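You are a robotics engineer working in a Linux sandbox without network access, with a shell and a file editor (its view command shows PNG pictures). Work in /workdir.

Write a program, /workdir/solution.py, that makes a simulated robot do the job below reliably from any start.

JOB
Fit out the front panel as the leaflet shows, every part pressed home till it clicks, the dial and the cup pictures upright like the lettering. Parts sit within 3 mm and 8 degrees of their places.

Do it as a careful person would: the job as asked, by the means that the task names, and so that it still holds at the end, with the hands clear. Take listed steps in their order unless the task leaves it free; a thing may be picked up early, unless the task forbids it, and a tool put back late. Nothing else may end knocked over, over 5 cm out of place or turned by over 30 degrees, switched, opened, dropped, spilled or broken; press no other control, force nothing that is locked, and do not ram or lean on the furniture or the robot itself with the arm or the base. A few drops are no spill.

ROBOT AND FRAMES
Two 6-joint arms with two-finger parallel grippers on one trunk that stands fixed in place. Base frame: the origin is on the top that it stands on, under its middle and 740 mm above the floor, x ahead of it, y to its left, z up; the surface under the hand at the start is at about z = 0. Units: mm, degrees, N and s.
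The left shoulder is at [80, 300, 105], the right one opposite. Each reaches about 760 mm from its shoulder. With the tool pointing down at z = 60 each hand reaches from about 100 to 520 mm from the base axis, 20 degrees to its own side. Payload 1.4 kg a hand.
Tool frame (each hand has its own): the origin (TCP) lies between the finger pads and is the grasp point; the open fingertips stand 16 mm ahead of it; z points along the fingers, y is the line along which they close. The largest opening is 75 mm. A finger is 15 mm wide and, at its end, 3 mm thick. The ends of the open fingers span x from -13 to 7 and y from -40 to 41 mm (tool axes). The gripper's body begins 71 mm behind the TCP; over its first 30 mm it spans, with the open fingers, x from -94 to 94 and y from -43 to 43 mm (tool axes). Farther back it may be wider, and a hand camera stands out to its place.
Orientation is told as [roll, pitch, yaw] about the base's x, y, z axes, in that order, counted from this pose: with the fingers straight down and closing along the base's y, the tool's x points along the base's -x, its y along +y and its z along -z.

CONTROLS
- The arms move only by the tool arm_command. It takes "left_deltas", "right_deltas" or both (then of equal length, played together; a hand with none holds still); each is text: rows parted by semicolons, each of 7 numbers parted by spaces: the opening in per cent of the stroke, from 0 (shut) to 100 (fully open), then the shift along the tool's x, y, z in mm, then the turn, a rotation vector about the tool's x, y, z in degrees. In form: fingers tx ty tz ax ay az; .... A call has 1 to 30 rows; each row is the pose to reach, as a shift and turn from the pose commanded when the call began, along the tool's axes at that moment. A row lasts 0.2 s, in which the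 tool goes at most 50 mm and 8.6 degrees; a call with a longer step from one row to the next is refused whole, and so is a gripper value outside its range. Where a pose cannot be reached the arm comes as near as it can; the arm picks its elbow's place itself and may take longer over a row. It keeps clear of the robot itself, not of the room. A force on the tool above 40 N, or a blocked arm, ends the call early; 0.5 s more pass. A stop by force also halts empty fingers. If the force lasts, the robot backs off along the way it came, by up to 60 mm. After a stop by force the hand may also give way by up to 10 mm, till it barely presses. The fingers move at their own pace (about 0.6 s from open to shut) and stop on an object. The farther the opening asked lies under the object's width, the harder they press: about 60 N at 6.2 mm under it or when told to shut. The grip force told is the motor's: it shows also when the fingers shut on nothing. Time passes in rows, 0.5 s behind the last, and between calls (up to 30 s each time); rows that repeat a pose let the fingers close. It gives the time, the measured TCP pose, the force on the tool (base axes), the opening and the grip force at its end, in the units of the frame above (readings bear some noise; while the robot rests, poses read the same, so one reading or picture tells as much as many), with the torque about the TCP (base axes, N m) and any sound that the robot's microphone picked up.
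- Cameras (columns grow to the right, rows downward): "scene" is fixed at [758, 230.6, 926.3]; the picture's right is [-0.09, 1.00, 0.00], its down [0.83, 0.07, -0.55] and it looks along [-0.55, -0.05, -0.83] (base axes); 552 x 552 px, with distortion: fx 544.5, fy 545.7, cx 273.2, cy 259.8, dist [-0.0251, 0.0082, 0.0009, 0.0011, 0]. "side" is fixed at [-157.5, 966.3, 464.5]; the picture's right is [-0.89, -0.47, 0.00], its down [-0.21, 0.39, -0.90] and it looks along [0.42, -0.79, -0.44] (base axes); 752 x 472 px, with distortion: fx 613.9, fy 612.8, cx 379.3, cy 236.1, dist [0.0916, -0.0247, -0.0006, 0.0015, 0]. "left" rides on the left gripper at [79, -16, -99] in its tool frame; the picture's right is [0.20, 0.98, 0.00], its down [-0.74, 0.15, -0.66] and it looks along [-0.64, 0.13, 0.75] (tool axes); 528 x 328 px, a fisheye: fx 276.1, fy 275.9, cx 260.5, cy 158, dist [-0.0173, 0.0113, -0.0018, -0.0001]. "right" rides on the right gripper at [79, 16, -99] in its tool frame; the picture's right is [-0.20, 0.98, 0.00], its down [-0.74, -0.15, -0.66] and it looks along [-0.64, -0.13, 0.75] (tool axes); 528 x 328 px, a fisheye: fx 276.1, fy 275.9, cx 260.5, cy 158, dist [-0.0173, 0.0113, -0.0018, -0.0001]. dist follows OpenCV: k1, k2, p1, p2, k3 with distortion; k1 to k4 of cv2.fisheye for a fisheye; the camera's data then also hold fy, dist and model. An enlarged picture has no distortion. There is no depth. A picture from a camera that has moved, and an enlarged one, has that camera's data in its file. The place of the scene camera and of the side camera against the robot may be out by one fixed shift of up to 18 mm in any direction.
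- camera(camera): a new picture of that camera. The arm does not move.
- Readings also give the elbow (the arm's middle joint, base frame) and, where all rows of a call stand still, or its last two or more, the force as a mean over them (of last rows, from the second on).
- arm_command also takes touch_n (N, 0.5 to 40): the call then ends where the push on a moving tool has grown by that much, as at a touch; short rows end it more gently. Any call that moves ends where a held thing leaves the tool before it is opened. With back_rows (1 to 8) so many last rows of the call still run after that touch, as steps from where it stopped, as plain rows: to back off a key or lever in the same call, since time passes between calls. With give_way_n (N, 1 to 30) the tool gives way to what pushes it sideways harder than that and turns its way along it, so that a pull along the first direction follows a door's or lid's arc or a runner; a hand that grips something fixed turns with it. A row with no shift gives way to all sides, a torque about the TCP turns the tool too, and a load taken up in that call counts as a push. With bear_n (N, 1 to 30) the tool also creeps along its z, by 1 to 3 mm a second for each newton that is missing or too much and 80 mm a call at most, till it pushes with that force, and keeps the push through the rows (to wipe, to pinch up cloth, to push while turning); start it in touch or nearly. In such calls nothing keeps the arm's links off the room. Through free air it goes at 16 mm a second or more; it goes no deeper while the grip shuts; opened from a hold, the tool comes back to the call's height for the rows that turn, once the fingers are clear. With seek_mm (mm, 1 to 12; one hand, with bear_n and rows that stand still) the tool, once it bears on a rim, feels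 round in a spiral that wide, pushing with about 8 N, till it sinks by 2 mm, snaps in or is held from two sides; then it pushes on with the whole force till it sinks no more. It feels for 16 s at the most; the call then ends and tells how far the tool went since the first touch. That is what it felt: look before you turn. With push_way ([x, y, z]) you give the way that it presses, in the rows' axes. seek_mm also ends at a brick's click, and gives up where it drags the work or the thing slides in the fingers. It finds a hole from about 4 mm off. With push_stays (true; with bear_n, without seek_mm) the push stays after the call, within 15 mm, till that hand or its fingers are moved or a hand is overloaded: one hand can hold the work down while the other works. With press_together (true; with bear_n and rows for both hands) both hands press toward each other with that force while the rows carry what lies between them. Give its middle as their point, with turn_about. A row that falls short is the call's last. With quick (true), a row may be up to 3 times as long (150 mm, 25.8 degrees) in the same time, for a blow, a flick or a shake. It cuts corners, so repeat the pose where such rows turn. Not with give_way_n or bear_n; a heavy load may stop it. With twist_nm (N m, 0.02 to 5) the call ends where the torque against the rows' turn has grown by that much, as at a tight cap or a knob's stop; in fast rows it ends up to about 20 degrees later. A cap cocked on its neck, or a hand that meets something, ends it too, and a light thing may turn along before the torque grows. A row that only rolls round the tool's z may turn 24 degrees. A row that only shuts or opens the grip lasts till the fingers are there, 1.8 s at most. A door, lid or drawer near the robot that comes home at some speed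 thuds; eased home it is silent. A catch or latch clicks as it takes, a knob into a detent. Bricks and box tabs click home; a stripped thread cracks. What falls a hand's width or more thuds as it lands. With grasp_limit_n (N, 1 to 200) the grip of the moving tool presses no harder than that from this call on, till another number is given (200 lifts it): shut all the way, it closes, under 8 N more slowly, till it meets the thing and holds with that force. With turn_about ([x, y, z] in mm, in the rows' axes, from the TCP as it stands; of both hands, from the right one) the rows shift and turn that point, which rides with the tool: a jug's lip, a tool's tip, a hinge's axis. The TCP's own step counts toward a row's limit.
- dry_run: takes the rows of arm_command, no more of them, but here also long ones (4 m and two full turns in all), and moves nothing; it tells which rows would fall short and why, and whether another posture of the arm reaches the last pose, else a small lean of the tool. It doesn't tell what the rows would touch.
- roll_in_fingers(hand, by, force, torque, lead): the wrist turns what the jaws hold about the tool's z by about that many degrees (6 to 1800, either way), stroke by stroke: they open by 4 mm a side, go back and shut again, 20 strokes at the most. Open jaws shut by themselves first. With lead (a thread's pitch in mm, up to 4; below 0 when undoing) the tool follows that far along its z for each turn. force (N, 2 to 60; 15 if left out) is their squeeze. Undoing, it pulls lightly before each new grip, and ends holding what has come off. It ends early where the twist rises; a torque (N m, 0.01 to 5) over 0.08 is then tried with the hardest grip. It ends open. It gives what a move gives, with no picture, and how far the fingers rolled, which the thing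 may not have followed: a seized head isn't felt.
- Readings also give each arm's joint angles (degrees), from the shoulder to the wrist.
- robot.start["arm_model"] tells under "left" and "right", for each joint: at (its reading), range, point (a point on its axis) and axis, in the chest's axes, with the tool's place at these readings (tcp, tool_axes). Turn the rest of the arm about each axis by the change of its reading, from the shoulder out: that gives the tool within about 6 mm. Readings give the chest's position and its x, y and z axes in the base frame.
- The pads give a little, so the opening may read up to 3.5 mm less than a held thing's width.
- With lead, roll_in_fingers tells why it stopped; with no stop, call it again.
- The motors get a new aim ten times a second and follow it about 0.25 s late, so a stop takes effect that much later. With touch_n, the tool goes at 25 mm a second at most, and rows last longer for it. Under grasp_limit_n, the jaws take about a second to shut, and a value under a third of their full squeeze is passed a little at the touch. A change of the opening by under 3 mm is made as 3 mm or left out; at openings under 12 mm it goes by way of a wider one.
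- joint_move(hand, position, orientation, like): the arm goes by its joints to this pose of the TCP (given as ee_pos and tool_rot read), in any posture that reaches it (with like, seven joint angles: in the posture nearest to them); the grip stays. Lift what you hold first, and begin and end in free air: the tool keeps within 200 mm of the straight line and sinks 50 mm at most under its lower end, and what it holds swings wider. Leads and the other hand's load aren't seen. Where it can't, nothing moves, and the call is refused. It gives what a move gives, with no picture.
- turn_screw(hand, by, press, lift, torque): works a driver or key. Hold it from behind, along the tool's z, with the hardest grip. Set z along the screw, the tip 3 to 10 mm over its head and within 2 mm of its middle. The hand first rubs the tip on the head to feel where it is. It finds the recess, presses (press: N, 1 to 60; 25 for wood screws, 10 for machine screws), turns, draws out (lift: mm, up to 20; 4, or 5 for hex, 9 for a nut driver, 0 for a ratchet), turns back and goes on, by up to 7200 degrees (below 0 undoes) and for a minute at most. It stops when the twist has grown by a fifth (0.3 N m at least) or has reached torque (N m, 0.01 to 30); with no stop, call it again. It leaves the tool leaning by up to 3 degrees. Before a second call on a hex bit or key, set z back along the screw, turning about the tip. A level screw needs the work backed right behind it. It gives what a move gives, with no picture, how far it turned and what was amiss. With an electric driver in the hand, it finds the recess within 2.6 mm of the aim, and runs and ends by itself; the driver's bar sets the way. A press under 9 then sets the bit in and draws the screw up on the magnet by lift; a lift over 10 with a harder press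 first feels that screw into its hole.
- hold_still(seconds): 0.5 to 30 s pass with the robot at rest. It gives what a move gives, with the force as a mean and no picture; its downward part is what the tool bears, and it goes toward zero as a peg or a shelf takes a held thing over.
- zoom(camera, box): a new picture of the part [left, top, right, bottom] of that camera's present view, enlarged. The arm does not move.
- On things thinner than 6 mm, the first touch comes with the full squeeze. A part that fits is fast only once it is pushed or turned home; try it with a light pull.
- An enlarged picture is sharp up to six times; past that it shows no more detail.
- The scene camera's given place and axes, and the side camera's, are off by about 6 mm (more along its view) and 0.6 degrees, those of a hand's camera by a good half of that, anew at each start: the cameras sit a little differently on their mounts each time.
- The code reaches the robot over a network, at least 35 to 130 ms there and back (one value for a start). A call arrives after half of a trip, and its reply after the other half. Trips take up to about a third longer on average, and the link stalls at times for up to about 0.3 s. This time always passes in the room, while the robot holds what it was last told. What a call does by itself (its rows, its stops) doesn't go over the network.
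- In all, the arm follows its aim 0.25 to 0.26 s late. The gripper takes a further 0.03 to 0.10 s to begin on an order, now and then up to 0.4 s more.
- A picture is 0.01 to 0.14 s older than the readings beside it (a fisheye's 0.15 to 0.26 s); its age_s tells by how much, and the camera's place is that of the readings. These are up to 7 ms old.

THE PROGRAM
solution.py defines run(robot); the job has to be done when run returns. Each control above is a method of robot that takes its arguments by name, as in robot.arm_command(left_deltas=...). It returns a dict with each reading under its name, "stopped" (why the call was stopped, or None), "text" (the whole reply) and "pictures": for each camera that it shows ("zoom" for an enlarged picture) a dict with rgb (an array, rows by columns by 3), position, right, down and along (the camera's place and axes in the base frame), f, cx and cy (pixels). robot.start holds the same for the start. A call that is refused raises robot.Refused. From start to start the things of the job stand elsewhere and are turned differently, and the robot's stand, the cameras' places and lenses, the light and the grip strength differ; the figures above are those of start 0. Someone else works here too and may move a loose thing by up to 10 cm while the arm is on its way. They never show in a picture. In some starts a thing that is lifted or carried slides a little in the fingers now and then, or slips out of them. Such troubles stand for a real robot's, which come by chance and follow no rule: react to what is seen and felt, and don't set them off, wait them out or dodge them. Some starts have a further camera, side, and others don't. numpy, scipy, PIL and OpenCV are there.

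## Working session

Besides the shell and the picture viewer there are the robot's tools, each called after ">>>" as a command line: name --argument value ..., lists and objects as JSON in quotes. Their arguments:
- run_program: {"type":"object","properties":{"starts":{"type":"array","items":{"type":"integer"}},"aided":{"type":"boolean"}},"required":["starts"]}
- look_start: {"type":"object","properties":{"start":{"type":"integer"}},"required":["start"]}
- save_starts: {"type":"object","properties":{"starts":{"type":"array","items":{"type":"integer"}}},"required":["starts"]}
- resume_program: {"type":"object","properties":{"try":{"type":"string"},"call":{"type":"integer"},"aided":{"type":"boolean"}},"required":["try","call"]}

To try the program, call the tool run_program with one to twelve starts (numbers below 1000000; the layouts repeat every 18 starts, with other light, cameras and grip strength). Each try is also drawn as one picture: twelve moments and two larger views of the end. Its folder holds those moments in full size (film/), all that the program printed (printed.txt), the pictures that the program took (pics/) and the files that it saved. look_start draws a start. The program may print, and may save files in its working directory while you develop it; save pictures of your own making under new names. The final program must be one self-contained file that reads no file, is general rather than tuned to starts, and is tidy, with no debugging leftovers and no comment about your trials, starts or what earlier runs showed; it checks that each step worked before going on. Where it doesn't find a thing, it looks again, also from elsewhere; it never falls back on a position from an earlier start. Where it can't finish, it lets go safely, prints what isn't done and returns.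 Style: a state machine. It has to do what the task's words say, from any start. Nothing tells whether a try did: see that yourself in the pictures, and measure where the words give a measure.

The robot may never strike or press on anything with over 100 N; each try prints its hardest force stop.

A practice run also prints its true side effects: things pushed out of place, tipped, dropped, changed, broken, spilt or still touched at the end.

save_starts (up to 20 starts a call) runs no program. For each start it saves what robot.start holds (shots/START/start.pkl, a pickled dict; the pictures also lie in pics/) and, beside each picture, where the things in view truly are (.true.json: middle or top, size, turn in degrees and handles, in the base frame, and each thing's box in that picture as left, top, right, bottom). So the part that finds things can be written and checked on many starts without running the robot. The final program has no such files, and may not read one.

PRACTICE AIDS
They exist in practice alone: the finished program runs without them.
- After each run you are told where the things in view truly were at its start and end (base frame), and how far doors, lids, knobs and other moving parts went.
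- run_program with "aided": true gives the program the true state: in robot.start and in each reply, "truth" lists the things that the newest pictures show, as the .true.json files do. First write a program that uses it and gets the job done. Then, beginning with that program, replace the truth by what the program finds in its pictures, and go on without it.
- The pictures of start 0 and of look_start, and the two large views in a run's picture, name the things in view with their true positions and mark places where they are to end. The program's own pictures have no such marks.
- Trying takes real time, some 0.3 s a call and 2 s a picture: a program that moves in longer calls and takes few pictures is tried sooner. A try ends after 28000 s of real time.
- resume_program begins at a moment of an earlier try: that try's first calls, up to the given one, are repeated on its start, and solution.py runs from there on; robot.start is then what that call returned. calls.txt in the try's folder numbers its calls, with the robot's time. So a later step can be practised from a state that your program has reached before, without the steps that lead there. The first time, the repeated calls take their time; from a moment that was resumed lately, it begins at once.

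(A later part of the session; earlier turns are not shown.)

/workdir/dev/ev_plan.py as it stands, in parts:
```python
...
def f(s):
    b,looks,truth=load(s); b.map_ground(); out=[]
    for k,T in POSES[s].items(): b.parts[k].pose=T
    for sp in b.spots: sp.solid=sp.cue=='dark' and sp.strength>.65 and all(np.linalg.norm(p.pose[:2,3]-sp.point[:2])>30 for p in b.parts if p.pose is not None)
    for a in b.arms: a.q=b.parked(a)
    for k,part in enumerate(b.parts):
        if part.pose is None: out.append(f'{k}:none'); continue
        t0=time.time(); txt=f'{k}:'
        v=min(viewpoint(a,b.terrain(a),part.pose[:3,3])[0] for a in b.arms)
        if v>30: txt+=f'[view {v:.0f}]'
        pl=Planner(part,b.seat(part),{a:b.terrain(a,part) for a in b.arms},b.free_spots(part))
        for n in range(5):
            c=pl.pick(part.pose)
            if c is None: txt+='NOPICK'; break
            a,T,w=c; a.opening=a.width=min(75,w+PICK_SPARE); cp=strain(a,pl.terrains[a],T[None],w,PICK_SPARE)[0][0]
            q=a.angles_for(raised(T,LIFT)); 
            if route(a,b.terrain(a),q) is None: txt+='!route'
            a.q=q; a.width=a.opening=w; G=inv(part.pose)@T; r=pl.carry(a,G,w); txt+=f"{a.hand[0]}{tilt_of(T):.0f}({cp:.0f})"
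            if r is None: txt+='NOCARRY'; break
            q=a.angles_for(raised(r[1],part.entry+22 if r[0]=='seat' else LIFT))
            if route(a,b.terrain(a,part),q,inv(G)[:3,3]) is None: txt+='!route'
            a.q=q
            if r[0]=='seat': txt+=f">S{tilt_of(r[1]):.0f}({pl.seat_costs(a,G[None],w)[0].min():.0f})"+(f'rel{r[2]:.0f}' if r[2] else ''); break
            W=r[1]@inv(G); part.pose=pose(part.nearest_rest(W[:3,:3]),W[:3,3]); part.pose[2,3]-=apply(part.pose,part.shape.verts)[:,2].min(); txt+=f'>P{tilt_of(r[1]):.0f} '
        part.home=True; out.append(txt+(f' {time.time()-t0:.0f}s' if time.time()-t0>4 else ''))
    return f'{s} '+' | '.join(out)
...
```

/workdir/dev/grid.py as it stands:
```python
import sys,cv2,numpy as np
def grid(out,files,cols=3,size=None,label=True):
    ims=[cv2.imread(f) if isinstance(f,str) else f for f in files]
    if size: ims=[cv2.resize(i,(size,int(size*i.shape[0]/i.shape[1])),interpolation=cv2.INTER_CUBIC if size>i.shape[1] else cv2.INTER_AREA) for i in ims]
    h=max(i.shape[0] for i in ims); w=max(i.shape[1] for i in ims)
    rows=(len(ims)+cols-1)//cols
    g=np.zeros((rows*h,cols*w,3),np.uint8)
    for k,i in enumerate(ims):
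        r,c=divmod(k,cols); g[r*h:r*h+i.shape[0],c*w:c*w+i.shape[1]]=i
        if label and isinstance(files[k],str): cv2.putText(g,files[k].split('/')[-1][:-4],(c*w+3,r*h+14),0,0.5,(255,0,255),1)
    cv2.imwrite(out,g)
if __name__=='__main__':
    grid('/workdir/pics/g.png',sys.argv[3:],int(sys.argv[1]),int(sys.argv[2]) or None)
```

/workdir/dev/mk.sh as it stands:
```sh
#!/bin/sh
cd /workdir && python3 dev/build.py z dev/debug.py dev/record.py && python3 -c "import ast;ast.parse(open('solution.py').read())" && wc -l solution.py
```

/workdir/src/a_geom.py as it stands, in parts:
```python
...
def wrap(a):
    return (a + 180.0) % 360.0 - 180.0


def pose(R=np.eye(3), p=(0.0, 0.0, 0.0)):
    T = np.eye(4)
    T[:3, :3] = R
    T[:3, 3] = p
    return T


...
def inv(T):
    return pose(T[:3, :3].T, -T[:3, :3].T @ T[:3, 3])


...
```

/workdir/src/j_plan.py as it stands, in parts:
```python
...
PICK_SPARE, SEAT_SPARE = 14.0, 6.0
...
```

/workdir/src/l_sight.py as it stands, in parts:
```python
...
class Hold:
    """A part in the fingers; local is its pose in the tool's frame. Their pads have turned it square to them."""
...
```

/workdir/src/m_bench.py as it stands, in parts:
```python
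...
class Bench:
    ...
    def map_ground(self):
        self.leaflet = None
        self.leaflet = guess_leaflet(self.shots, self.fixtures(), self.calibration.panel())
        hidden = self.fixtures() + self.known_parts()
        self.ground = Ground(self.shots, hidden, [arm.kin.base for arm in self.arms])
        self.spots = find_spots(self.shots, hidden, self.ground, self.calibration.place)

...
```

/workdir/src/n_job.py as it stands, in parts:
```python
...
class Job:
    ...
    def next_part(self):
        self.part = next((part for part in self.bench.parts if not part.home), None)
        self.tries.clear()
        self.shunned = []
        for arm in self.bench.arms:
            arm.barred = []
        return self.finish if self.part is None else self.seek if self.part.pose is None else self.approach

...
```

```bash
cd /workdir && python3 - <<'E'
f='src/n_job.py'; s=open(f).read()
s=s.replace('''        self.shunned = []
        for arm in self.bench.arms:''','''        self.shunned, self.ending = [], False
        for arm in self.bench.arms:''')
open(f,'w').write(s)
f='dev/ev_plan.py'; s=open(f).read()
s=s.replace("""    for sp in b.spots: sp.solid=sp.cue=='dark' and sp.strength>.65 and all(np.linalg.norm(p.pose[:2,3]-sp.point[:2])>30 for p in b.parts if p.pose is not None)
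""","    b.map_ground()\n").replace("a,T,w=c; a.opening=a.width=min(75,w+PICK_SPARE);","a,T,o=c; part.pose; w=Hold.__new__(Hold); lo=inv(T)@part.pose; be=math.degrees(math.atan2(lo[1,1],lo[1,0])); w=min(part.pinches,key=lambda p:abs(wrap(2*(p[0]-be))))[1]; a.opening=a.width=o;")
open(f,'w').write(s)
E
dev/mk.sh; cat dev/data.py | head -40; (timeout 550 python3 dev/ev_plan.py 2 6 7 10 15 2>&1 | tail -20 | cut -c1-600)
```

```text
2490 solution.py
exec(open('/workdir/dev/lib.py').read())
DIRS={s:('012' if s in (7,9) else '013' if s<7 else '014')+f'_start{s}' for s in range(18)}
COL=dict(yellow=(0,255,255),green=(0,255,0),blue=(255,80,0),red=(0,0,255),orange=(0,140,255),brown=(30,60,120),white=(255,255,255),dark=(255,0,255))
def load(s,fresh=False):
    """bench with sweep shots, calibrated; looks=[(shot,name,point)]; truth"""
    robot=Replay(DIRS[s]); b=Bench(robot); x=pickle.load(open(robot.dir+'/looks.pkl','rb')); idx={n:(name,p) for n,name,p in x['looks']}
    cf=f'/workdir/cache/cal{s}.pkl'; c=pickle.load(open(cf,'rb')) if os.path.exists(cf) and not fresh else None
    looks,cal=[],[]
    for n,(name,kw,r) in enumerate(robot.log):
        if name=='zoom':
            a=b.arms[kw['camera']=='right']; robot.n=n
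            if kw['box']==[130,68,390,328] and len(b.shots)==0:
                if c is None: a.find_fingers()
            elif len(b.shots)<24: b.shots.append(a.zoom(kw['box']))
            elif n in idx: looks.append((a.zoom(kw['box']),*idx[n]))
            else: cal.append(a.zoom(kw['box']))
        elif 'refused' not in r:
            for a in b.arms: a.take(r)
    if c is None:
        ok=b.find_panel(); p0=b.calibration.place.copy(); oks=[b.see_panel(x) for x in cal]
        c=dict(mounts=[a.mount for a in b.arms],errors=[a.errors for a in b.arms],place=b.calibration.place,cov=b.calibration.cov,ok=ok,oks=oks,p0=p0); pickle.dump(c,open(cf,'wb'))
    for a,m,e in zip(b.arms,c['mounts'],c['errors']): a.mount=m; a.learn(e)
    b.calibration=Calibration(b.arms,*c['place']); b.calibration.cov=c['cov']; b.c=c; b.cal_shots=cal
    return b,looks,x['truth']
def show_ground(ground,spots,leaf,truth):
    h=ground.heights[::2,::2]; im=np.dstack([np.where(h>20,80,h*20),ground.mat*70+np.where(h>20,0,h*20),np.where(h>20,60+h*.45,h*20)]).astype(np.uint8)[::-1,::-1].copy()
    P=lambda p:(int((800-p[1])/2),int((900-p[0])/2))
    if leaf is not None: cv2.polylines(im,[np.array([P(p) for p in apply(leaf,rect(420,193,0,0,96))])],True,(255,255,0),1)
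    for t in truth:
        if 'leaf' in t['name'] or 'board' in t['name']: cv2.polylines(im,[np.array([P(p) for p in apply(pose(rot((0,0,t['yaw'])),t['centre']),rect(*t['size'][:2],0))])],True,(0,0,255),1)
        else: cv2.drawMarker(im,P(t['centre']),(0,0,0),cv2.MARKER_CROSS,14,2)
    for s in spots: cv2.circle(im,P(s.point),int(3+s.strength*14),COL[s.cue],2)
    return im
def pmap(f,xs):
    import multiprocessing as mp
    cv2.setNumThreads(1)
    with mp.get_context('fork').Pool(2) as p: return p.map(f,list(xs),1)
2 0:l16(11)>S16(8)rel1 | 1:l0(0)>S0(0) | 2:l16(0)>S16(1) | 3:l12(0)>S12(1) | 4:l16(0)>S16(1) | 5:l12(0)>S12(2)rel1 | 6:r37(4)>S44(7)rel3 | 7:l43(4)>S40(8)rel5 | 8:r21(1)>P22 r38(2)>S44(9)rel7 | 9:l0(0)>S0(0) | 10:r0(0)>S0(0)
6 0:l0(0)>S0(0) | 1:l17(3)>S8(0) | 2:l0(0)>S0(0) | 3:l4(0)>S4(1) | 4:l0(0)>S0(0) | 5:l12(0)>S12(0) | 6:l6(0)>P1 l45(3)>S36(5)rel3 | 7:r45(3)>S36(5)rel3 | 8:NOPICK | 9:l0(0)>S0(0) | 10:l0(0)>S0(0)
7 0:l28(1)>S28(4)rel1 | 1:l44(14)>P48 l0(0)>S0(0) | 2:r41(10)>P32 l0(0)>S0(0) | 3:l6(0)>P6 l42(5)>S48(11)rel2 5s | 4:l20(1)>S20(1)rel0 | 5:r2(0)>S4(0) | 6:l49(4)>S32(4)rel2 | 7:r16(2)>P15 l45(3)>S36(5)rel3 | 8:r2(0)>P2 l50(8)>S32(10)rel9 | 9:l4(0)>S4(0) | 10:l0(0)>S0(0)
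10 0:l1(0)>P2 l50(8)>P45 l0(0)>S0(0) 4s | 1:l0(0)>S0(0) | 2:l12(1)>S12(4) | 3:l12(3)>S12(8)rel1 | 4:l0(0)>S0(4) | 5:r2(0)>S20(1)rel0 | 6:r45(10)>S36(6)rel4 | 7:l19(1)>P19 l45(3)>S36(5)rel3 | 8:r38(2)>S44(9)rel7 | 9:l0(0)>S0(0) | 10:r0(0)>S0(0)
15 0:l32(2)>S32(5)rel1 | 1:r0(0)>S0(0) | 2:l0(0)>P0 r0(0)>S0(0) | 3:r0(0)>S0(0) | 4:r0(0)>S0(0) | 5:r0(0)>S0(0) | 6:r38(4)>S44(9)rel6 | 7:r3(0)>P1 r45(3)>S36(5)rel3 | 8:r2(0)>P2 r46(3)>S36(6)rel7 | 9:l0(0)>S0(0) | 10:r0(0)>S0(0)
```

>>> run_program --starts '[0,5,14,1]'

```text
start 0: the program ran to its end; ended at 1186 s after 648 calls; force stops 0; side effects: none; picture: runs/017_start0/film.png
truly, at the start (base frame, mm): front panel middle [240.0, 197.0, 27.0], turned -100.0 degrees; white button cap middle [347.0, 525.0, 9.0], turned -179.0 degrees; yellow button cap middle [183.0, 482.0, 9.0], turned 22.0 degrees; green button cap middle [137.0, 468.0, 9.0], turned -48.0 degrees; blue button cap middle [387.0, 444.0, 17.0], turned -58.0 degrees; red button cap middle [255.0, 596.0, 9.0], turned -142.0 degrees; panel gauge middle [478.0, -80.0, 26.0], turned 160.0 degrees; green pilot lens middle [418.0, 366.0, 16.0], turned -168.0 degrees; orange pilot lens middle [395.0, 166.0, 9.0], turned -135.0 degrees; mains rocker middle [440.0, 191.0, 13.0], turned -20.0 degrees; walnut knob middle [134.0, 555.0, 14.0], turned 31.0 degrees; walnut knob middle [201.0, -111.0, 14.0], turned 123.0 degrees; kitting board middle [405.0, 355.0, 4.0], turned -90.0 degrees; leaflet middle [611.0, 232.0, 133.0], turned -89.0 degrees; brass union nut middle [584.0, -297.0, 12.0], turned -91.0 degrees; brass union nut middle [584.0, -330.0, 12.0], turned -15.0 degrees
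truly, at the end (base frame, mm): front panel middle [240.0, 197.0, 27.0], turned -100.0 degrees; white button cap middle [252.0, 263.0, 43.0], turned -100.0 degrees; yellow button cap middle [247.0, 232.0, 43.0], turned -100.0 degrees; green button cap middle [241.0, 202.0, 43.0], turned -100.0 degrees; blue button cap middle [236.0, 171.0, 43.0], turned -100.0 degrees; red button cap middle [230.0, 141.0, 43.0], turned 80.0 degrees; panel gauge middle [262.0, 320.0, 28.0], turned -100.0 degrees; green pilot lens middle [418.0, 366.0, 16.0], turned -167.0 degrees; orange pilot lens middle [327.0, -38.0, 8.0], turned 10.0 degrees; mains rocker middle [440.0, 191.0, 13.0], turned -20.0 degrees; walnut knob middle [134.0, 555.0, 14.0], turned 31.0 degrees; walnut knob middle [201.0, -111.0, 14.0], turned 123.0 degrees; kitting board middle [405.0, 355.0, 4.0], turned -90.0 degrees; cam ring middle [243.0, -853.0, 19.0], turned -55.0 degrees
Not fitted: orange lens, green lens, rocker, steam knob, water knob
calls 648 real 1057 cpu 153 began 31:18

start 5: the program ran to its end; ended at 1606 s after 919 calls; force stops 0; side effects: none; picture: runs/017_start5/film.png
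truly, at the start (base frame, mm): front panel middle [266.0, -59.0, 27.0], turned -92.0 degrees; white button cap middle [329.0, 217.0, 9.0], turned -139.0 degrees; yellow button cap middle [482.0, -80.0, 9.0], turned -3.0 degrees; green button cap middle [368.0, 160.0, 17.0], turned -126.0 degrees; blue button cap middle [510.0, -184.0, 9.0], turned -107.0 degrees; red button cap middle [422.0, 156.0, 17.0], turned 90.0 degrees; panel gauge middle [473.0, -372.0, 22.0], turned 101.0 degrees; green pilot lens middle [486.0, 120.0, 8.0], turned 75.0 degrees; orange pilot lens middle [160.0, -326.0, 8.0], turned -38.0 degrees; mains rocker middle [286.0, -413.0, 13.0], turned 37.0 degrees; walnut knob middle [119.0, 179.0, 14.0], turned 60.0 degrees; walnut knob middle [221.0, -320.0, 14.0], turned -6.0 degrees; kitting board middle [405.0, -255.0, 15.0], turned -90.0 degrees; kitting board middle [405.0, 55.0, 4.0], turned -90.0 degrees; leaflet middle [645.0, -153.0, 133.0], turned -90.0 degrees; brass union nut middle [584.0, -597.0, 12.0], turned -91.0 degrees
truly, at the end (base frame, mm): front panel middle [265.0, -59.0, 27.0], turned -92.0 degrees; white button cap middle [268.0, 8.0, 43.0], turned -92.0 degrees; yellow button cap middle [267.0, -23.0, 43.0], turned -92.0 degrees; green button cap middle [265.0, -54.0, 43.0], turned -92.0 degrees; blue button cap middle [264.0, -85.0, 43.0], turned -92.0 degrees; red button cap middle [263.0, -116.0, 43.0], turned 88.0 degrees; panel gauge middle [270.0, 66.0, 28.0], turned -92.0 degrees; green pilot lens middle [284.0, -159.0, 31.0], turned 164.0 degrees; orange pilot lens middle [240.0, -158.0, 31.0], turned -63.0 degrees; mains rocker middle [260.0, -201.0, 31.0], turned -92.0 degrees; walnut knob middle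 [272.0, 131.0, 54.0], turned -31.0 degrees; walnut knob middle [259.0, -249.0, 54.0], turned -90.0 degrees
All parts are fitted.
calls 919 real 1541 cpu 178 began 31:18

start 14: the program ran to its end; ended at 745 s after 419 calls; force stops 0; side effects: none; picture: runs/017_start14/film.png
truly, at the start (base frame, mm): front panel middle [217.0, -26.0, 27.0], turned -84.0 degrees; white button cap middle [501.0, 164.0, 9.0], turned -25.0 degrees; yellow button cap middle [270.0, 258.0, 9.0], turned 171.0 degrees; green button cap middle [438.0, 219.0, 17.0], turned 20.0 degrees; blue button cap middle [394.0, 163.0, 17.0], turned -66.0 degrees; red button cap middle [374.0, 275.0, 17.0], turned 85.0 degrees; panel gauge middle [366.0, -133.0, 26.0], turned 159.0 degrees; green pilot lens middle [479.0, -214.0, 8.0], turned -6.0 degrees; orange pilot lens middle [502.0, -140.0, 8.0], turned 29.0 degrees; mains rocker middle [500.0, -287.0, 13.0], turned -50.0 degrees; walnut knob middle [211.0, 325.0, 14.0], turned -163.0 degrees; walnut knob middle [197.0, -372.0, 14.0], turned 109.0 degrees; kitting board middle [405.0, 155.0, 4.0], turned -90.0 degrees; kitting board middle [381.0, -124.0, 15.0], turned -82.0 degrees; brass union nut middle [584.0, -563.0, 12.0], turned 131.0 degrees; parts bin middle [640.0, -530.0, 30.0], turned -90.0 degrees
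truly, at the end (base frame, mm): front panel middle [217.0, -26.0, 27.0], turned -84.0 degrees; white button cap middle [209.0, 40.0, 43.0], turned -83.0 degrees; yellow button cap middle [213.0, 9.0, 43.0], turned -84.0 degrees; green button cap middle [216.0, -21.0, 43.0], turned -84.0 degrees; blue button cap middle [219.0, -52.0, 43.0], turned -84.0 degrees; red button cap middle [223.0, -83.0, 43.0], turned 96.0 degrees; panel gauge middle [203.0, 98.0, 28.0], turned -84.0 degrees; green pilot lens middle [479.0, -214.0, 8.0], turned -6.0 degrees; orange pilot lens middle [502.0, -140.0, 8.0], turned 29.0 degrees; mains rocker middle [500.0, -287.0, 13.0], turned -50.0 degrees; walnut knob middle [211.0, 325.0, 14.0], turned -163.0 degrees; walnut knob middle [197.0, -372.0, 14.0], turned 109.0 degrees
Not fitted: orange lens, green lens, rocker, steam knob, water knob
calls 419 real 697 cpu 102 began 31:18

start 1: the program ran to its end; ended at 1192 s after 699 calls; force stops 0; side effects: none; picture: runs/017_start1/film.png
truly, at the start (base frame, mm): front panel middle [214.0, 224.0, 27.0], turned -99.0 degrees; white button cap middle [198.0, 504.0, 9.0], turned -147.0 degrees; yellow button cap middle [484.0, 201.0, 9.0], turned -164.0 degrees; green button cap middle [432.0, 194.0, 9.0], turned 99.0 degrees; blue button cap middle [421.0, 548.0, 9.0], turned 82.0 degrees; red button cap middle [492.0, 351.0, 9.0], turned -17.0 degrees; panel gauge middle [196.0, -155.0, 18.0], turned 157.0 degrees; green pilot lens middle [422.0, 403.0, 16.0], turned 50.0 degrees; orange pilot lens middle [443.0, 270.0, 16.0], turned 121.0 degrees; mains rocker middle [334.0, 87.0, 21.0], turned 179.0 degrees; walnut knob middle [351.0, 545.0, 14.0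], turned 14.0 degrees; walnut knob middle [78.0, -76.0, 14.0], turned 109.0 degrees; kitting board middle [405.0, 355.0, 4.0], turned -90.0 degrees; brass union nut middle [584.0, -297.0, 12.0], turned -91.0 degrees; brass union nut middle [584.0, -330.0, 12.0], turned -15.0 degrees; brass union nut middle [584.0, -363.0, 12.0], turned 131.0 degrees
truly, at the end (base frame, mm): front panel middle [215.0, 224.0, 27.0], turned -99.0 degrees; white button cap middle [225.0, 290.0, 43.0], turned -99.0 degrees; yellow button cap middle [220.0, 259.0, 43.0], turned -99.0 degrees; green button cap middle [215.0, 229.0, 43.0], turned -99.0 degrees; blue button cap middle [211.0, 198.0, 43.0], turned -99.0 degrees; red button cap middle [206.0, 167.0, 43.0], turned -99.0 degrees; panel gauge middle [234.0, 347.0, 28.0], turned -99.0 degrees; green pilot lens middle [262.0, 533.0, 8.0], turned 123.0 degrees; orange pilot lens middle [177.0, 128.0, 31.0], turned 176.0 degrees; mains rocker middle [334.0, 87.0, 21.0], turned 179.0 degrees; walnut knob middle [392.0, 606.0, 14.0], turned 15.0 degrees; walnut knob middle [78.0, -76.0, 14.0], turned 109.0 degrees; kitting board middle [405.0, 355.0, 4.0], turned -90.0 degrees
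Not fitted: green lens, rocker, steam knob, water knob
calls 699 real 1132 cpu 179 began 31:17
```

```bash
cd /workdir; dev/lg 017_start14 '.' 300 420 | grep -v settle | tail -70
```

```text
373 sight orange lens [501.8 -140.6 7.7] s0.94 a0.92 q0.69 sh1.0 [502.1 -141.1 7.6] up [1. -0. 0.2] flat True v105
373 == approach orange lens right t 650.90
373 pick right tilt 37.04 y -0.00 [502. -155.5 19.1] open 31.50
375 sight orange lens [502.1 -141.1 7.6] s0.22 a0.34 q0.06 sh1.0 [498.8 -159.8 10.4] up [1. -0. 0.1] flat False v106
375 again None v107
375 == seek orange lens right t 654.80
377 sight orange lens [502.1 -141.1 7.6] s0.94 a0.92 q0.69 sh1.0 [502.1 -141.4 7.8] up [1. -0.1 0.2] flat True v108
377 == approach orange lens right t 658.50
377 pick right tilt 37.34 y -0.10 [501.1 -155.8 21.2] open 31.50
379 sight orange lens [502.1 -141.4 7.8] s0.24 a0.45 q0.08 sh1.0 [499.3 -152.2 8.4] up [1. 0. 0.2] flat True v109
379 again None v110
379 == seek orange lens right t 662.40
381 sight orange lens [502.1 -141.4 7.8] s0.92 a0.91 q0.68 sh1.0 [502. -140.7 7.6] up [1. -0.1 0.2] flat True v111
381 == approach orange lens right t 666.00
381 pick right tilt 37.10 y -0.05 [501.5 -155.1 21. ] open 31.50
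383 sight orange lens [502. -140.7 7.6] s0.24 a0.35 q0.06 sh1.0 [498.8 -160.3 10.5] up [1. 0.1 0.2] flat False v112
383 again None v113
383 == seek orange lens right t 669.90
385 sight orange lens [502. -140.7 7.6] s0.94 a0.92 q0.69 sh1.0 [502.2 -141.2 7.4] up [1. -0. 0.2] flat True v114
385 == approach orange lens right t 673.30
385 pick right tilt 37.05 y -0.00 [502.1 -155.6 18.9] open 31.50
387 sight orange lens [502.2 -141.2 7.4] s0.24 a0.36 q0.07 sh1.0 [499. -160.6 10. ] up [1. 0. 0.2] flat False v115
387 again None v116
387 == seek orange lens right t 677.10
389 sight orange lens [502.2 -141.2 7.4] s0.94 a0.92 q0.69 sh1.0 [502.1 -141.2 7.3] up [1. -0. 0.2] flat True v117
389 == approach orange lens right t 680.80
389 pick right tilt 37.04 y -0.00 [502. -155.6 18.8] open 31.50
391 sight orange lens [502.1 -141.2 7.3] s0.25 a0.34 q0.06 sh1.0 [499. -160.8 10.3] up [1. 0. 0.1] flat False v118
391 again None v119
391 == seek orange lens right t 684.70
393 sight orange lens [502.1 -141.2 7.3] s0.94 a0.91 q0.69 sh1.0 [502. -141.1 7.2] up [1. 0.1 0.2] flat True v120
393 == approach orange lens right t 688.40
393 pick right tilt 42.23 y -0.03 [500.2 -156.2 18.1] open 34.00
395 sight orange lens [502. -141.1 7.2] s0.21 a0.49 q0.08 sh1.0 [496.8 -153.9 8.4] up [1. 0. 0.2] flat True v121
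395 again None v122
395 == seek orange lens right t 692.90
397 sight orange lens [502. -141.1 7.2] s0.94 a0.91 q0.69 sh1.0 [501.8 -140.5 7.3] up [1. -0.1 0.2] flat True v123
397 == approach orange lens right t 697.30
397 pick right tilt 37.06 y -0.05 [501.3 -154.9 20.8] open 31.50
399 sight orange lens [501.8 -140.5 7.3] s0.25 a0.36 q0.07 sh1.0 [499.2 -158.2 9.9] up [1. 0. 0.1] flat False v124
399 again None v125
399 == seek orange lens right t 701.00
401 sight orange lens [501.8 -140.5 7.3] s0.93 a0.92 q0.69 sh1.0 [502.1 -141.2 7.6] up [1. -0.1 0.2] flat True v126
401 == approach orange lens right t 704.50
401 pick right tilt 37.07 y -0.05 [501.5 -155.6 21. ] open 31.50
403 sight orange lens [502.1 -141.2 7.6] s0.24 a0.36 q0.07 sh1.0 [498.9 -160.8 10.4] up [1. 0.1 0.2] flat False v127
403 again None v128
403 == seek orange lens right t 708.50
405 sight orange lens [502.1 -141.2 7.6] s0.94 a0.92 q0.70 sh1.0 [502.1 -141. 7.5] up [1. -0. 0.2] flat True v129
405 == approach orange lens right t 712.10
405 pick right tilt 37.04 y -0.00 [502. -155.4 19. ] open 31.50
407 sight orange lens [502.1 -141. 7.5] s0.22 a0.33 q0.06 sh1.0 [499. -160.2 10.9] up [1. -0.1 0.1] flat False v130
407 again None v131
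407 == seek orange lens right t 716.00
409 sight orange lens [502.1 -141. 7.5] s0.93 a0.91 q0.69 sh1.0 [501.9 -140.6 7.7] up [1. -0.2 0.2] flat True v132
409 == approach orange lens right t 719.80
409 pick right tilt 41.70 y 0.02 [500.5 -155.7 18.7] open 34.00
411 sight orange lens [501.9 -140.6 7.7] s0.16 a0.39 q0.05 sh1.0 [495.5 -163.1 12. ] up [1. 0. 0.1] flat False v133
411 again None v134
411 == seek orange lens right t 724.50
413 sight orange lens [501.9 -140.6 7.7] s0.94 a0.92 q0.69 sh1.0 [502.1 -141. 7.5] up [1. -0.1 0.2] flat True v135
413 == approach orange lens right t 728.90
413 pick right tilt 37.09 y -0.05 [501.6 -155.4 20.9] open 31.50
415 sight orange lens [502.1 -141. 7.5] s0.22 a0.46 q0.08 sh1.0 [498.8 -151. 8.4] up [1. 0. 0.2] flat True v136
415 again None v137
415 == seek orange lens right t 733.00
417 sight orange lens [502.1 -141. 7.5] s0.94 a0.92 q0.69 sh1.0 [502.1 -141.2 7.7] up [1. -0.1 0.2] flat True v138
417 == approach orange lens right t 736.50
417 == finish orange lens right t 736.50
419 == report orange lens right t 745.50
```

```bash
cd /workdir && dev/lg 017_start0 '.' 290 700 | grep -v -E 'settle' > /tmp/a; wc -l /tmp/a; grep -n 'orange' /tmp/a | head -1; awk '/next_part gauge/{f=1} f' /tmp/a | head -75 | cut -c1-150; python3 dev/grid.py 3 440 runs/017_start14/v105.jpg runs/017_start14/v107.jpg runs/017_start14/v122.jpg
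```

```text
272 /tmp/a
3:291 == grasp orange lens left t 522.40
```

View /workdir/pics/g.png

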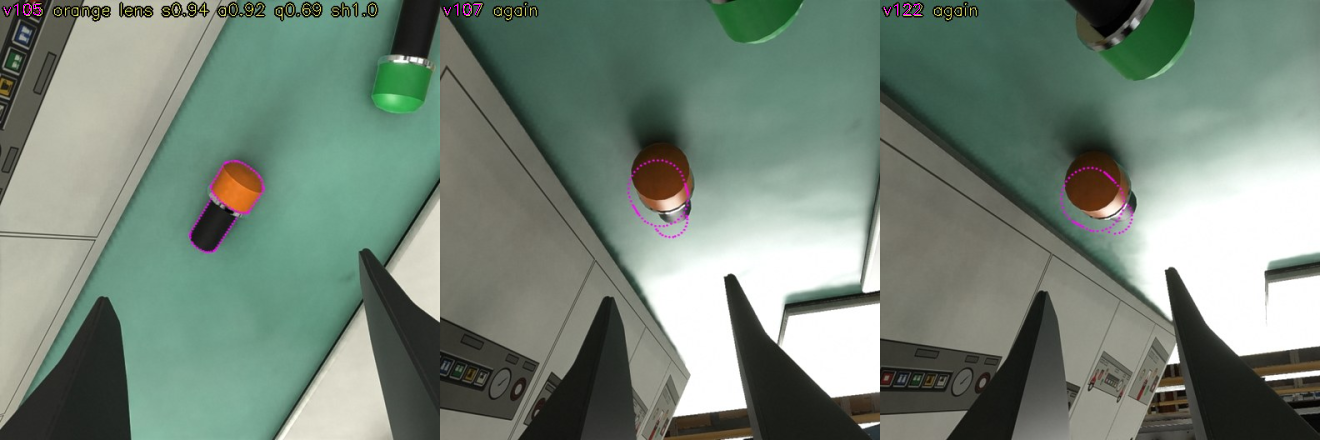

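```bash
cd /workdir && W=150 dev/lg 017_start0 '.' 286 400 | grep -v -E 'settle' | head -70
```

```text
288 == check gauge left t 516.20
289 measure p0.95/181 cal [-0.9 0.3 -0.2] v58
289 seated s0.90 a0.94 q0.77 sh1.0 [0.1 -1. 0.8 0. ] [-0.1 0.1 -1. ] clicked True v59
289 == next_part gauge left t 516.20
289 == approach orange lens left t 516.20
289 pick left tilt 2.97 y -0.00 [403.6 160. 21. ] open 31.50
291 again [392.7 167.6 8.6] moved [-2.6 0.7 0.2 -0. -0.1 -0.3] v60
291 pick left tilt 0.95 y 0.00 [401.5 160.2 21.1] open 31.50
291 == grasp orange lens left t 522.40
297 hold True s0.60 a0.75 q0.34 sh1.0 w 16.30 off [0.5 -0.1 0.1 0. -0.2 -0.2] at [12. -0.1 12.4] v61
297 == carry orange lens left t 531.10
297 plan stop tilt 1.37 [322.1 -12.3 20.5] rel 0.00
298 == set_down orange lens left t 534.10
299 hold True s0.76 a0.80 q0.46 sh1.0 w 16.30 off [0.5 -0.2 0.3 0. 1.4 -0.3] at [12.1 -0.2 12.5] v62
299 bare True
307 == seek orange lens left t 547.60
309 sight orange lens [322.1 -0.4 9.5] s0.80 a0.88 q0.55 sh1.0 [327.5 -0.5 8.7] up [1. 0.1 0.2] flat True v63
309 == approach orange lens left t 549.10
309 pick right tilt 45.26 y 0.10 [329.8 -16.1 19.3] open 31.50
313 sight orange lens [327.5 -0.5 8.7] s0.61 a0.62 q0.28 sh1.0 [326.3 -6.4 7.7] up [1. 0. 0.2] flat True v64
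313 again None v65
313 == seek orange lens right t 564.20
315 sight orange lens [327.5 -0.5 8.7] s0.89 a0.85 q0.61 sh1.0 [328.4 -2.8 9. ] up [1. 0.1 0.2] flat True v66
315 == approach orange lens right t 568.00
315 pick right tilt 45.20 y 0.05 [330.3 -18.4 19.7] open 31.50
317 sight orange lens [328.4 -2.8 9. ] s0.57 a0.67 q0.27 sh1.0 [328.9 -3.7 8.4] up [1. 0.1 0.2] flat True v67
317 again None v68
317 == seek orange lens right t 571.80
319 sight orange lens [328.4 -2.8 9. ] s0.87 a0.88 q0.61 sh1.0 [327.4 -2.5 9. ] up [1. 0.1 0.2] flat True v69
319 == approach orange lens right t 575.70
319 pick right tilt 45.14 y 0.05 [329.3 -18.1 19.6] open 31.50
321 sight orange lens [327.4 -2.5 9. ] s0.60 a0.66 q0.29 sh1.0 [327.3 -5.1 8.2] up [1. 0.1 0.2] flat True v70
321 again None v71
321 == seek orange lens right t 579.60
323 sight orange lens [327.4 -2.5 9. ] s0.88 a0.85 q0.60 sh1.0 [327.8 -2.7 9. ] up [1. 0.1 0.2] flat True v72
323 == approach orange lens right t 583.40
323 pick right tilt 45.16 y 0.05 [329.7 -18.4 19.6] open 31.50
325 sight orange lens [327.8 -2.7 9. ] s0.65 a0.66 q0.31 sh1.0 [327.4 -5.8 7.9] up [1. 0. 0.2] flat True v73
325 again [327.4 -5.8 7.9] moved [-0.4 -3. -1.1 0.1 -2.9 -0.8] v74
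325 pick right tilt 44.94 y 0.00 [328.5 -21.5 18.5] open 31.50
325 == grasp orange lens right t 587.30
334 hold False None w 15.50 off [0. 0. 0. 0. 0. 0.] at [-3.2 0. 19.2] v75
334 == carry orange lens right t 602.00
334 plan stop tilt 49.64 [330.3 -14.5 20. ] rel 0.00
335 == set_down orange lens right t 605.60
336 hold False None w 15.50 off [0. 0. 0. 0. 0. 0.] at [-3.2 0. 19.2] v76
336 bare True
342 == seek orange lens right t 615.30
344 sight orange lens [322.8 0. 10.5] s0.89 a0.87 q0.62 sh1.0 [324.7 6.6 8.8] up [1. -0.1 0.2] flat True v77
344 == approach orange lens right t 618.40
344 pick right tilt 41.23 y -0.05 [332.9 -6.1 19.8] open 31.50
346 sight orange lens [324.7 6.6 8.8] s0.68 a0.77 q0.39 sh1.0 [327. 4.2 7.9] up [1. 0. 0.2] flat True v78
346 again [327. 4.2 7.9] moved [2.3 -2.4 -0.9 -0.1 -0.1 0.1] v79
346 pick right tilt 41.10 y -0.05 [335.3 -8.5 19. ] open 31.50
346 == grasp orange lens right t 622.00
354 hold False None w 15.10 off [0. 0. 0. 0. 0. 0.] at [-5.2 0. 17.5] v80
354 == carry orange lens right t 635.00
354 plan stop tilt 45.57 [330.2 -14.1 18.5] rel 0.00
355 == set_down orange lens right t 638.00
356 hold False None w 15.10 off [0. 0. 0. 0. 0. 0.] at [-5.2 0. 17.5] v81
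356 bare True
363 == seek orange lens right t 649.80
365 sight orange lens [323.5 -0.4 10.2] s0.91 a0.86 q0.63 sh1.0 [323.7 6.6 8.7] up [1. -0.1 0.2] flat True v82
365 == approach orange lens right t 652.90
365 pick right tilt 41.24 y -0.05 [332.1 -6. 19.7] open 31.50
367 again [325.5 4.6 7.9] moved [1.8 -2. -0.8 -0.1 -0.1 0.4] v83
367 pick right tilt 41.10 y -0.05 [334. -7.9 18.9] open 31.50
367 == grasp orange lens right t 656.40
372 hold False None w 15.10 off [0. 0. 0. 0. 0. 0.] at [-4.8 -0. 19. ] v84
372 == carry orange lens right t 663.30
```

```bash
cd /workdir && python3 dev/grid.py 4 380 runs/017_start0/v06{1,2,5}.jpg runs/017_start0/v07{4,5,9}.jpg runs/017_start0/v08{0,1}.jpg; W=150 dev/lg 017_start5 '.' 0 1000 | grep -v -E 'settle' | awk '/next_part gauge/{f=1} f' | grep -E '==|!!|##' | cut -d' ' -f1,3- | awk '{printf "%s %s; ", $1,$2} /next_part/{print ""}' | cut -c1-1500
```

```text
418 next_part; 
418 approach; 421 grasp; 423 Blocked; 423 recover; 426 seek; 428 approach; 430 grasp; 432 Blocked; 432 recover; 435 seek; 437 approach; 439 grasp; 447 carry; 448 set_down; 457 seek; 459 approach; 461 seek; 463 approach; 465 grasp; 471 carry; 472 align; 479 insert; 490 check; 491 press; 497 heard:; 500 check; 501 next_part; 
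501 approach; 504 grasp; 511 carry; 512 set_down; 519 seek; 521 approach; 523 grasp; 529 carry; 530 align; 539 insert; 542 align; 548 insert; 551 align; 557 insert; 560 align; 562 insert; 565 align; 567 insert; 570 align; 572 insert; 575 mistrust; 577 carry; 578 set_down; 587 seek; 589 approach; 591 grasp; 599 carry; 600 set_down; 607 seek; 609 approach; 611 grasp; 618 carry; 619 set_down; 626 seek; 628 approach; 630 grasp; 636 carry; 637 align; 653 insert; 656 align; 662 insert; 665 align; 696 insert; 699 align; 720 insert; 723 align; 734 insert; 737 align; 746 insert; 749 mistrust; 751 carry; 752 set_down; 761 seek; 763 approach; 765 seek; 767 approach; 771 grasp; 778 seek; 780 approach; 782 grasp; 790 carry; 791 align; 803 insert; 812 check; 813 press; 821 heard:; 824 check; 825 next_part; 
825 approach; 827 grasp; 832 carry; 833 align; 845 insert; 854 check; 855 press; 862 heard:; 865 check; 866 next_part; 
866 approach; 869 grasp; 875 carry; 876 align; 881 insert; 884 heard:; 889 check; 890 next_part; 
890 approach; 894 grasp; 899 carry; 900 align; 907 insert; 912 heard:; 917 check; 918 next_part; 
918 finish; 919 report; 
```

View /workdir/pics/g.png

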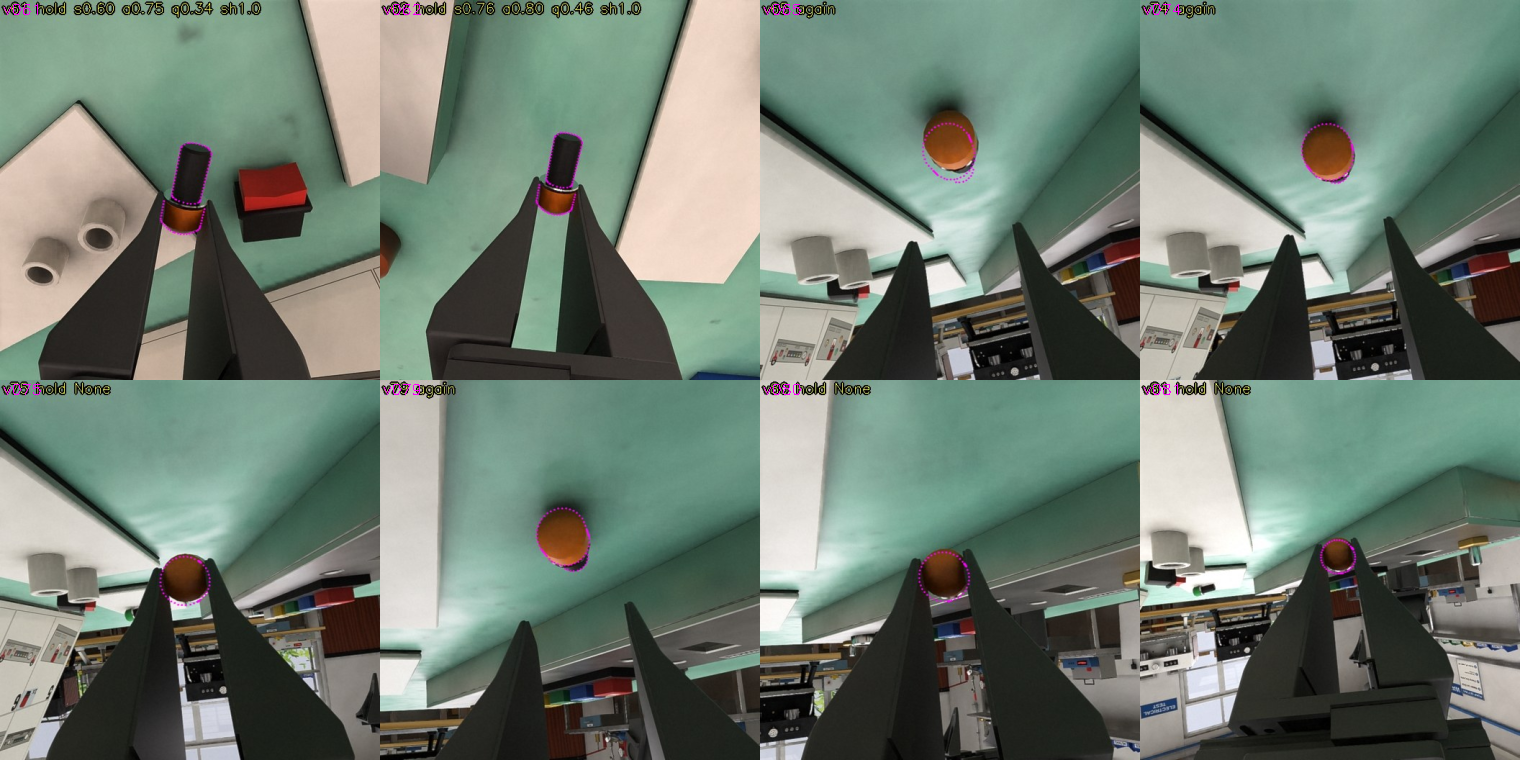

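```bash
cd /workdir && W=160 dev/lg 017_start5 '.' 418 575 | grep -v -E 'settle|bare|== (approach|grasp|carry|set_down|seek|align)' | cut -c1-160 | head -90
```

```text
418 measure p0.95/241 cal [-0.1 0.7 0.8] v95
418 seated s0.90 a0.96 q0.80 sh1.0 [0.6 -0.8 0.9 0.1] [-0.5 -0.3 -0.8] clicked True v96
418 == next_part gauge left t 783.10
418 pick right tilt 16.28 y 0.21 [153.1 -331. 20.5] open 31.50
421 sight orange lens [157.2 -326.8 8.8] s0.62 a0.75 q0.37 sh1.0 [158. -327.4 8.8] up [1. 0.1 0.2] flat True v97
421 again [158. -327.4 8.8] moved [0.8 -0.6 0.1 0.1 -0.2 -0.6] v98
421 pick right tilt 16.13 y 0.20 [153.9 -331.5 20.5] open 31.50
423 !! Blocked out of reach
423 == recover orange lens right t 801.20
428 sight orange lens [158. -327.4 8.8] s0.84 a0.81 q0.54 sh1.0 [157.2 -327.2 9. ] up [1. -0. 0.2] flat True v99
428 pick right tilt 19.07 y 0.08 [153.6 -328.7 20.2] open 34.00
430 sight orange lens [157.2 -327.2 9. ] s0.66 a0.77 q0.41 sh1.0 [159.1 -328. 8.9] up [1. 0. 0.2] flat True v100
430 again [159.1 -328. 8.9] moved [1.9 -0.8 -0. 0.1 -0.2 -0.3] v101
430 pick right tilt 18.87 y 0.08 [155.4 -329.5 20.1] open 34.00
432 !! Blocked out of reach
432 == recover orange lens right t 818.90
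437 sight orange lens [159.1 -328. 8.9] s0.83 a0.81 q0.53 sh1.0 [157.1 -327.5 8.9] up [1. -0. 0.2] flat True v102
437 pick right tilt 29.55 y 0.49 [152. -335.6 22. ] open 24.50
439 sight orange lens [157.1 -327.5 8.9] s0.60 a0.76 q0.36 sh1.0 [157.1 -328.1 8.9] up [1. -0.1 0.2] flat True v103
439 again [157.1 -328.1 8.9] moved [-0. -0.7 -0.1 -2.6 -1.4 0.7] v104
439 pick right tilt 26.91 y 0.45 [152.5 -335.5 22. ] open 24.50
447 hold False None w 16.30 off [0. 0. 0. 0. 0. 0.] at [-9.4 0. 15.6] v105
447 plan stop tilt 4.14 [273.9 -515.8 24.6] rel 0.00
449 hold True s0.80 a0.75 q0.45 sh0.9 w 16.30 off [-0.2 -0.1 -0.2 0. -1.8 0.2] at [-9.5 -0.1 15.4] v106
459 sight orange lens [274.1 -524.2 8.2] s0.90 a0.79 q0.57 sh1.0 [275. -525. 8.9] up [1. 0.1 0.2] flat True v107
459 pick right tilt 45.30 y 0.05 [275.2 -509.2 19.5] open 31.50
461 sight orange lens [275. -525. 8.9] s0.53 a0.70 q0.27 sh1.0 [276.8 -526.6 8.7] up [1. 0. 0.2] flat True v108
461 again None v109
463 sight orange lens [275. -525. 8.9] s0.87 a0.84 q0.59 sh1.0 [276.2 -525.9 8.8] up [1. 0.1 0.2] flat True v110
463 pick right tilt 41.43 y 0.10 [276. -510.8 19.9] open 31.50
465 sight orange lens [276.2 -525.9 8.8] s0.77 a0.73 q0.41 sh1.0 [276.1 -524.3 9.5] up [1. 0.1 0.2] flat True v111
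465 again [276.1 -524.3 9.5] moved [-0.2 1.6 0.7 0. 3. 2. ] v112
465 pick right tilt 45.23 y 0.05 [275.9 -508.6 20.1] open 31.50
471 hold True s0.90 a0.83 q0.41 sh0.9 w 16.30 off [0.1 0.1 -0.1 0.1 -0.2 0.1] at [-3.3 0.1 19.4] v113
471 plan seat tilt 36.62 [239.9 -166.9 48.6] rel 2.20
473 measure p0.98/177 s0.68 a0.81 q0.30 sh0.9 foot [4.3 1.6 41.3] rot [0.1 0.1 0. ] at [-3.3 0. 19.5] cal [-0. 0.9 -0.1] v114
479 measure p0.98/167 s0.68 a0.82 q0.31 sh0.9 foot [0.1 1.8 24.7] rot [1. 0.3 0. ] at [-3.2 0. 19.5] cal [-0.2 0.8 0.3] v115
479 == insert orange lens right t 898.00
479 height 24.71
480 height 14.84
480 height 14.84
482 press 9 F [-1.8 -3.1 23.5] enc [0.8 -0.1 9.2] clicks 2 w 16.30
483 press 15 F [-5.6 0. 29.2] enc [1.8 -2.1 6.7] clicks 2 w 16.10
484 press 21 F [-5.9 0.2 36.7] enc [2.2 -3. 5.1] clicks 2 w 16.10
486 measure p0.98/156 s0.72 a0.82 q0.33 sh0.9 foot [0.4 0.4 11.7] rot [1.1 -0.4 0. ] at [-3.3 0. 19.5] cal [-0.4 1.2 0.3] v116
486 height 11.71
490 == check orange lens right t 914.70
491 measure p0.97/186 cal [-0.2 0.6 0. ] v117
491 seated s0.83 a0.87 q0.45 sh1.0 [0.1 3.8 0.4 0. ] [0.1 0. 3.8] clicked False v118
491 == press orange lens right t 914.70
493 measure p0.98/178 cal [0.2 0.8 -0.1] v119
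497 ## heard: snap
497 press 9 F [1.3 -0.2 16.8] enc [1.6 -0.2 18.1] clicks 3 w 0.00 heard: snap
500 == check orange lens right t 929.20
501 measure p0.92/232 cal [0.2 0.7 0.2] v120
501 seated s0.95 a0.85 q0.56 sh0.9 [0.1 0.2 0.2 0. ] [-0. -0.1 0.2] clicked True v121
501 == next_part orange lens right t 929.20
501 pick left tilt 11.33 y -0.05 [493.1 113.8 20.5] open 31.50
504 again [485.2 122.9 8.4] moved [-0.9 3.1 0.5 -0. -0. -0.1] v122
504 pick left tilt 11.38 y -0.05 [492.2 116.8 21.1] open 31.50
511 hold True s0.68 a0.80 q0.42 sh1.0 w 16.30 off [0.3 -0. -0.3 0.1 1.2 -0. ] at [11.2 -0. 11.1] v123
511 plan stop tilt 12.00 [448. 272.6 21.6] rel 0.00
513 hold True s0.74 a0.79 q0.45 sh1.0 w 16.30 off [0.3 0. -0.1 -0.1 1.2 -0.1] at [11.1 0. 11.2] v124
521 sight green lens [448.1 263.4 9.8] s0.77 a0.96 q0.59 sh1.0 [447.6 263.1 8.2] up [1. 0.2 0.2] flat True v125
521 pick left tilt 37.44 y -0.10 [448.4 277.6 19.6] open 31.50
523 again [446.1 267.1 8.5] moved [-1.6 3.9 0.3 0.2 -0. -0.2] v126
523 pick left tilt 37.23 y -0.10 [446.9 281.5 20. ] open 31.50
529 hold True s0.71 a0.91 q0.36 sh0.9 w 15.40 off [0.3 -0.1 0.2 -0.3 -0.7 -0.3] at [-2.9 -0.1 18.7] v127
529 plan seat tilt 44.68 [292.1 -151.6 46.3] rel 3.57
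531 measure p0.93/216 s0.72 a0.91 q0.40 sh0.9 foot [-1.9 0. 41.8] rot [-0.1 -0.8 -0. ] at [-3.1 -0.1 18.7] cal [0.1 -0.8 0.9] v128
536 measure p0.94/214 s0.72 a0.91 q0.40 sh0.9 foot [-0.3 2.3 24.3] rot [0. -0.8 -0. ] at [-3.1 -0.1 18.7] cal [-1.6 -1.6 1. ] v129
539 measure p0.94/213 s0.75 a0.91 q0.42 sh0.9 foot [0.5 1. 23.2] rot [-0.3 -0.2 0. ] at [-3.1 -0.1 18.7] cal [-1.8 -1.5 1. ] v130
539 == insert green lens left t 999.60
539 height 23.25
540 height 21.93
541 measure p0.94/215 s0.73 a0.91 q0.40 sh0.9 foot [0.6 0.8 22.5] rot [-0.3 0.7 -0. ] at [-3. -0.1 18.7] cal [-2. -1.8 0.5] v131
541 height 22.47
541 lower 1.73
543 measure p0.93/215 s0.73 a0.93 q0.40 sh0.9 foot [0.5 0.7 20.8] rot [0.1 -0. 0. ] at [-4.1 0.1 20.1] cal [-1.5 -1.2 0.9] v132
548 measure p0.94/217 s0.74 a0.93 q0.41 sh0.9 foot [0.7 0.3 21.8] rot [-0.7 -0. -0. ] at [-4.1 0.1 20.1] cal [-1.2 -1. 1.1] v133
548 == insert green lens left t 1011.50
548 height 21.78
549 height 20.27
550 measure p0.94/216 s0.78 a0.92 q0.43 sh0.9 foot [0.6 0.2 20.9] rot [-0.7 0.1 -0. ] at [-4. 0.1 20.1] cal [-1.3 -1.1 0.5] v134
550 height 20.88
550 lower 0.61
552 measure p0.94/218 s0.70 a0.93 q0.40 sh0.9 foot [0.8 0.4 22.5] rot [-0.8 -0.4 -0. ] at [-4.4 0.1 20.6] cal [-0.9 -0.9 0.5] v135
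557 measure p0.94/219 s0.74 a0.93 q0.42 sh0.9 foot [0.9 0.5 25.5] rot [-1.2 -0.5 -0. ] at [-4.4 0.1 20.6] cal [-1.1 -1.3 0.6] v136
557 == insert green lens left t 1023.40
557 height 25.49
```

```bash
cd /workdir && python3 dev/grid.py 4 380 runs/017_start5/v11{3,5,6,8}.jpg runs/017_start5/v1{26,27,30,31}.jpg; W=160 dev/lg 017_start5 '.' 575 825 | grep -E 'pick|plan|hold|height|lower|press|seated|heard' | cut -c1-130 | tail -48
```

```text
636 plan seat tilt 40.20 [291.6 -153.1 44.2] rel 6.38
653 height 23.58
654 height 19.70
655 height 19.95
655 lower -0.04
662 height 24.39
663 height 19.33
664 height 19.83
664 lower -0.12
696 height 22.92
697 height 19.03
698 height 19.59
698 lower -0.29
720 height 23.08
721 height 19.08
722 height 19.78
722 lower -0.15
734 height 24.08
735 height 20.01
736 height 19.80
736 lower -0.14
746 height 24.19
747 height 20.31
748 height 20.55
748 lower 0.38
751 hold True s0.62 a0.91 q0.39 sh0.9 w 16.10 off [0.2 -0. 0.1 0. 1.3 0.1] at [-1.5 -0. 13.1] v193
751 plan stop tilt 29.80 [135.9 -110.2 19. ] rel 0.00
753 hold True s0.73 a0.79 q0.40 sh0.9 w 16.10 off [0.2 -0. 0.1 0. 0.9 0. ] at [-1.5 -0. 13. ] v194
763 pick left tilt 41.18 y 0.00 [134.7 -97.5 20. ] open 31.50
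767 pick left tilt 41.16 y 0.00 [135.7 -102.6 19.6] open 31.50
769 pick left tilt 39.99 y -0.09 [133.9 -91.2 27.1] open 31.50
771 pick left tilt 27.91 y -0.05 [130.7 -91.7 29.6] open 31.50
780 pick left tilt 28.80 y 0.00 [143.8 -121.4 21. ] open 31.50
782 pick left tilt 28.98 y 0.00 [143.3 -124. 20.7] open 31.50
790 hold True s0.53 a0.86 q0.31 sh0.9 w 16.30 off [0.5 0.1 -0.1 0.3 -2.5 0.4] at [-5.3 0.1 17. ] v204
790 plan seat tilt 55.01 [292.2 -152.4 45.1] rel 10.18
803 height 24.24
804 height 17.27
804 height 17.27
806 press 4 F [7.8 -3.6 10.9] enc [0.5 -0.6 14.3] clicks 4 w 16.30
808 height 17.45
813 seated s0.82 a0.92 q0.53 sh1.0 [0.3 2.1 0.3 0. ] [0.2 0.2 2.1] clicked False v210
813 == press green lens left t 1420.00
820 press 9 F [2.4 -1.1 16.3] enc [-0.4 1.3 18.3] clicks 3 w 0.00
821 ## heard: snap
821 press 15 F [0.5 -0.1 21.3] enc [1.7 -0.6 16.3] clicks 4 w 0.00 heard: snap
825 seated s0.96 a0.96 q0.65 sh0.9 [0.1 0.9 0.9 0. ] [-0.1 -0.1 0.9] clicked True v213
825 pick right tilt 45.53 y 0.01 [274.6 -420.3 22. ] open 49.00
```

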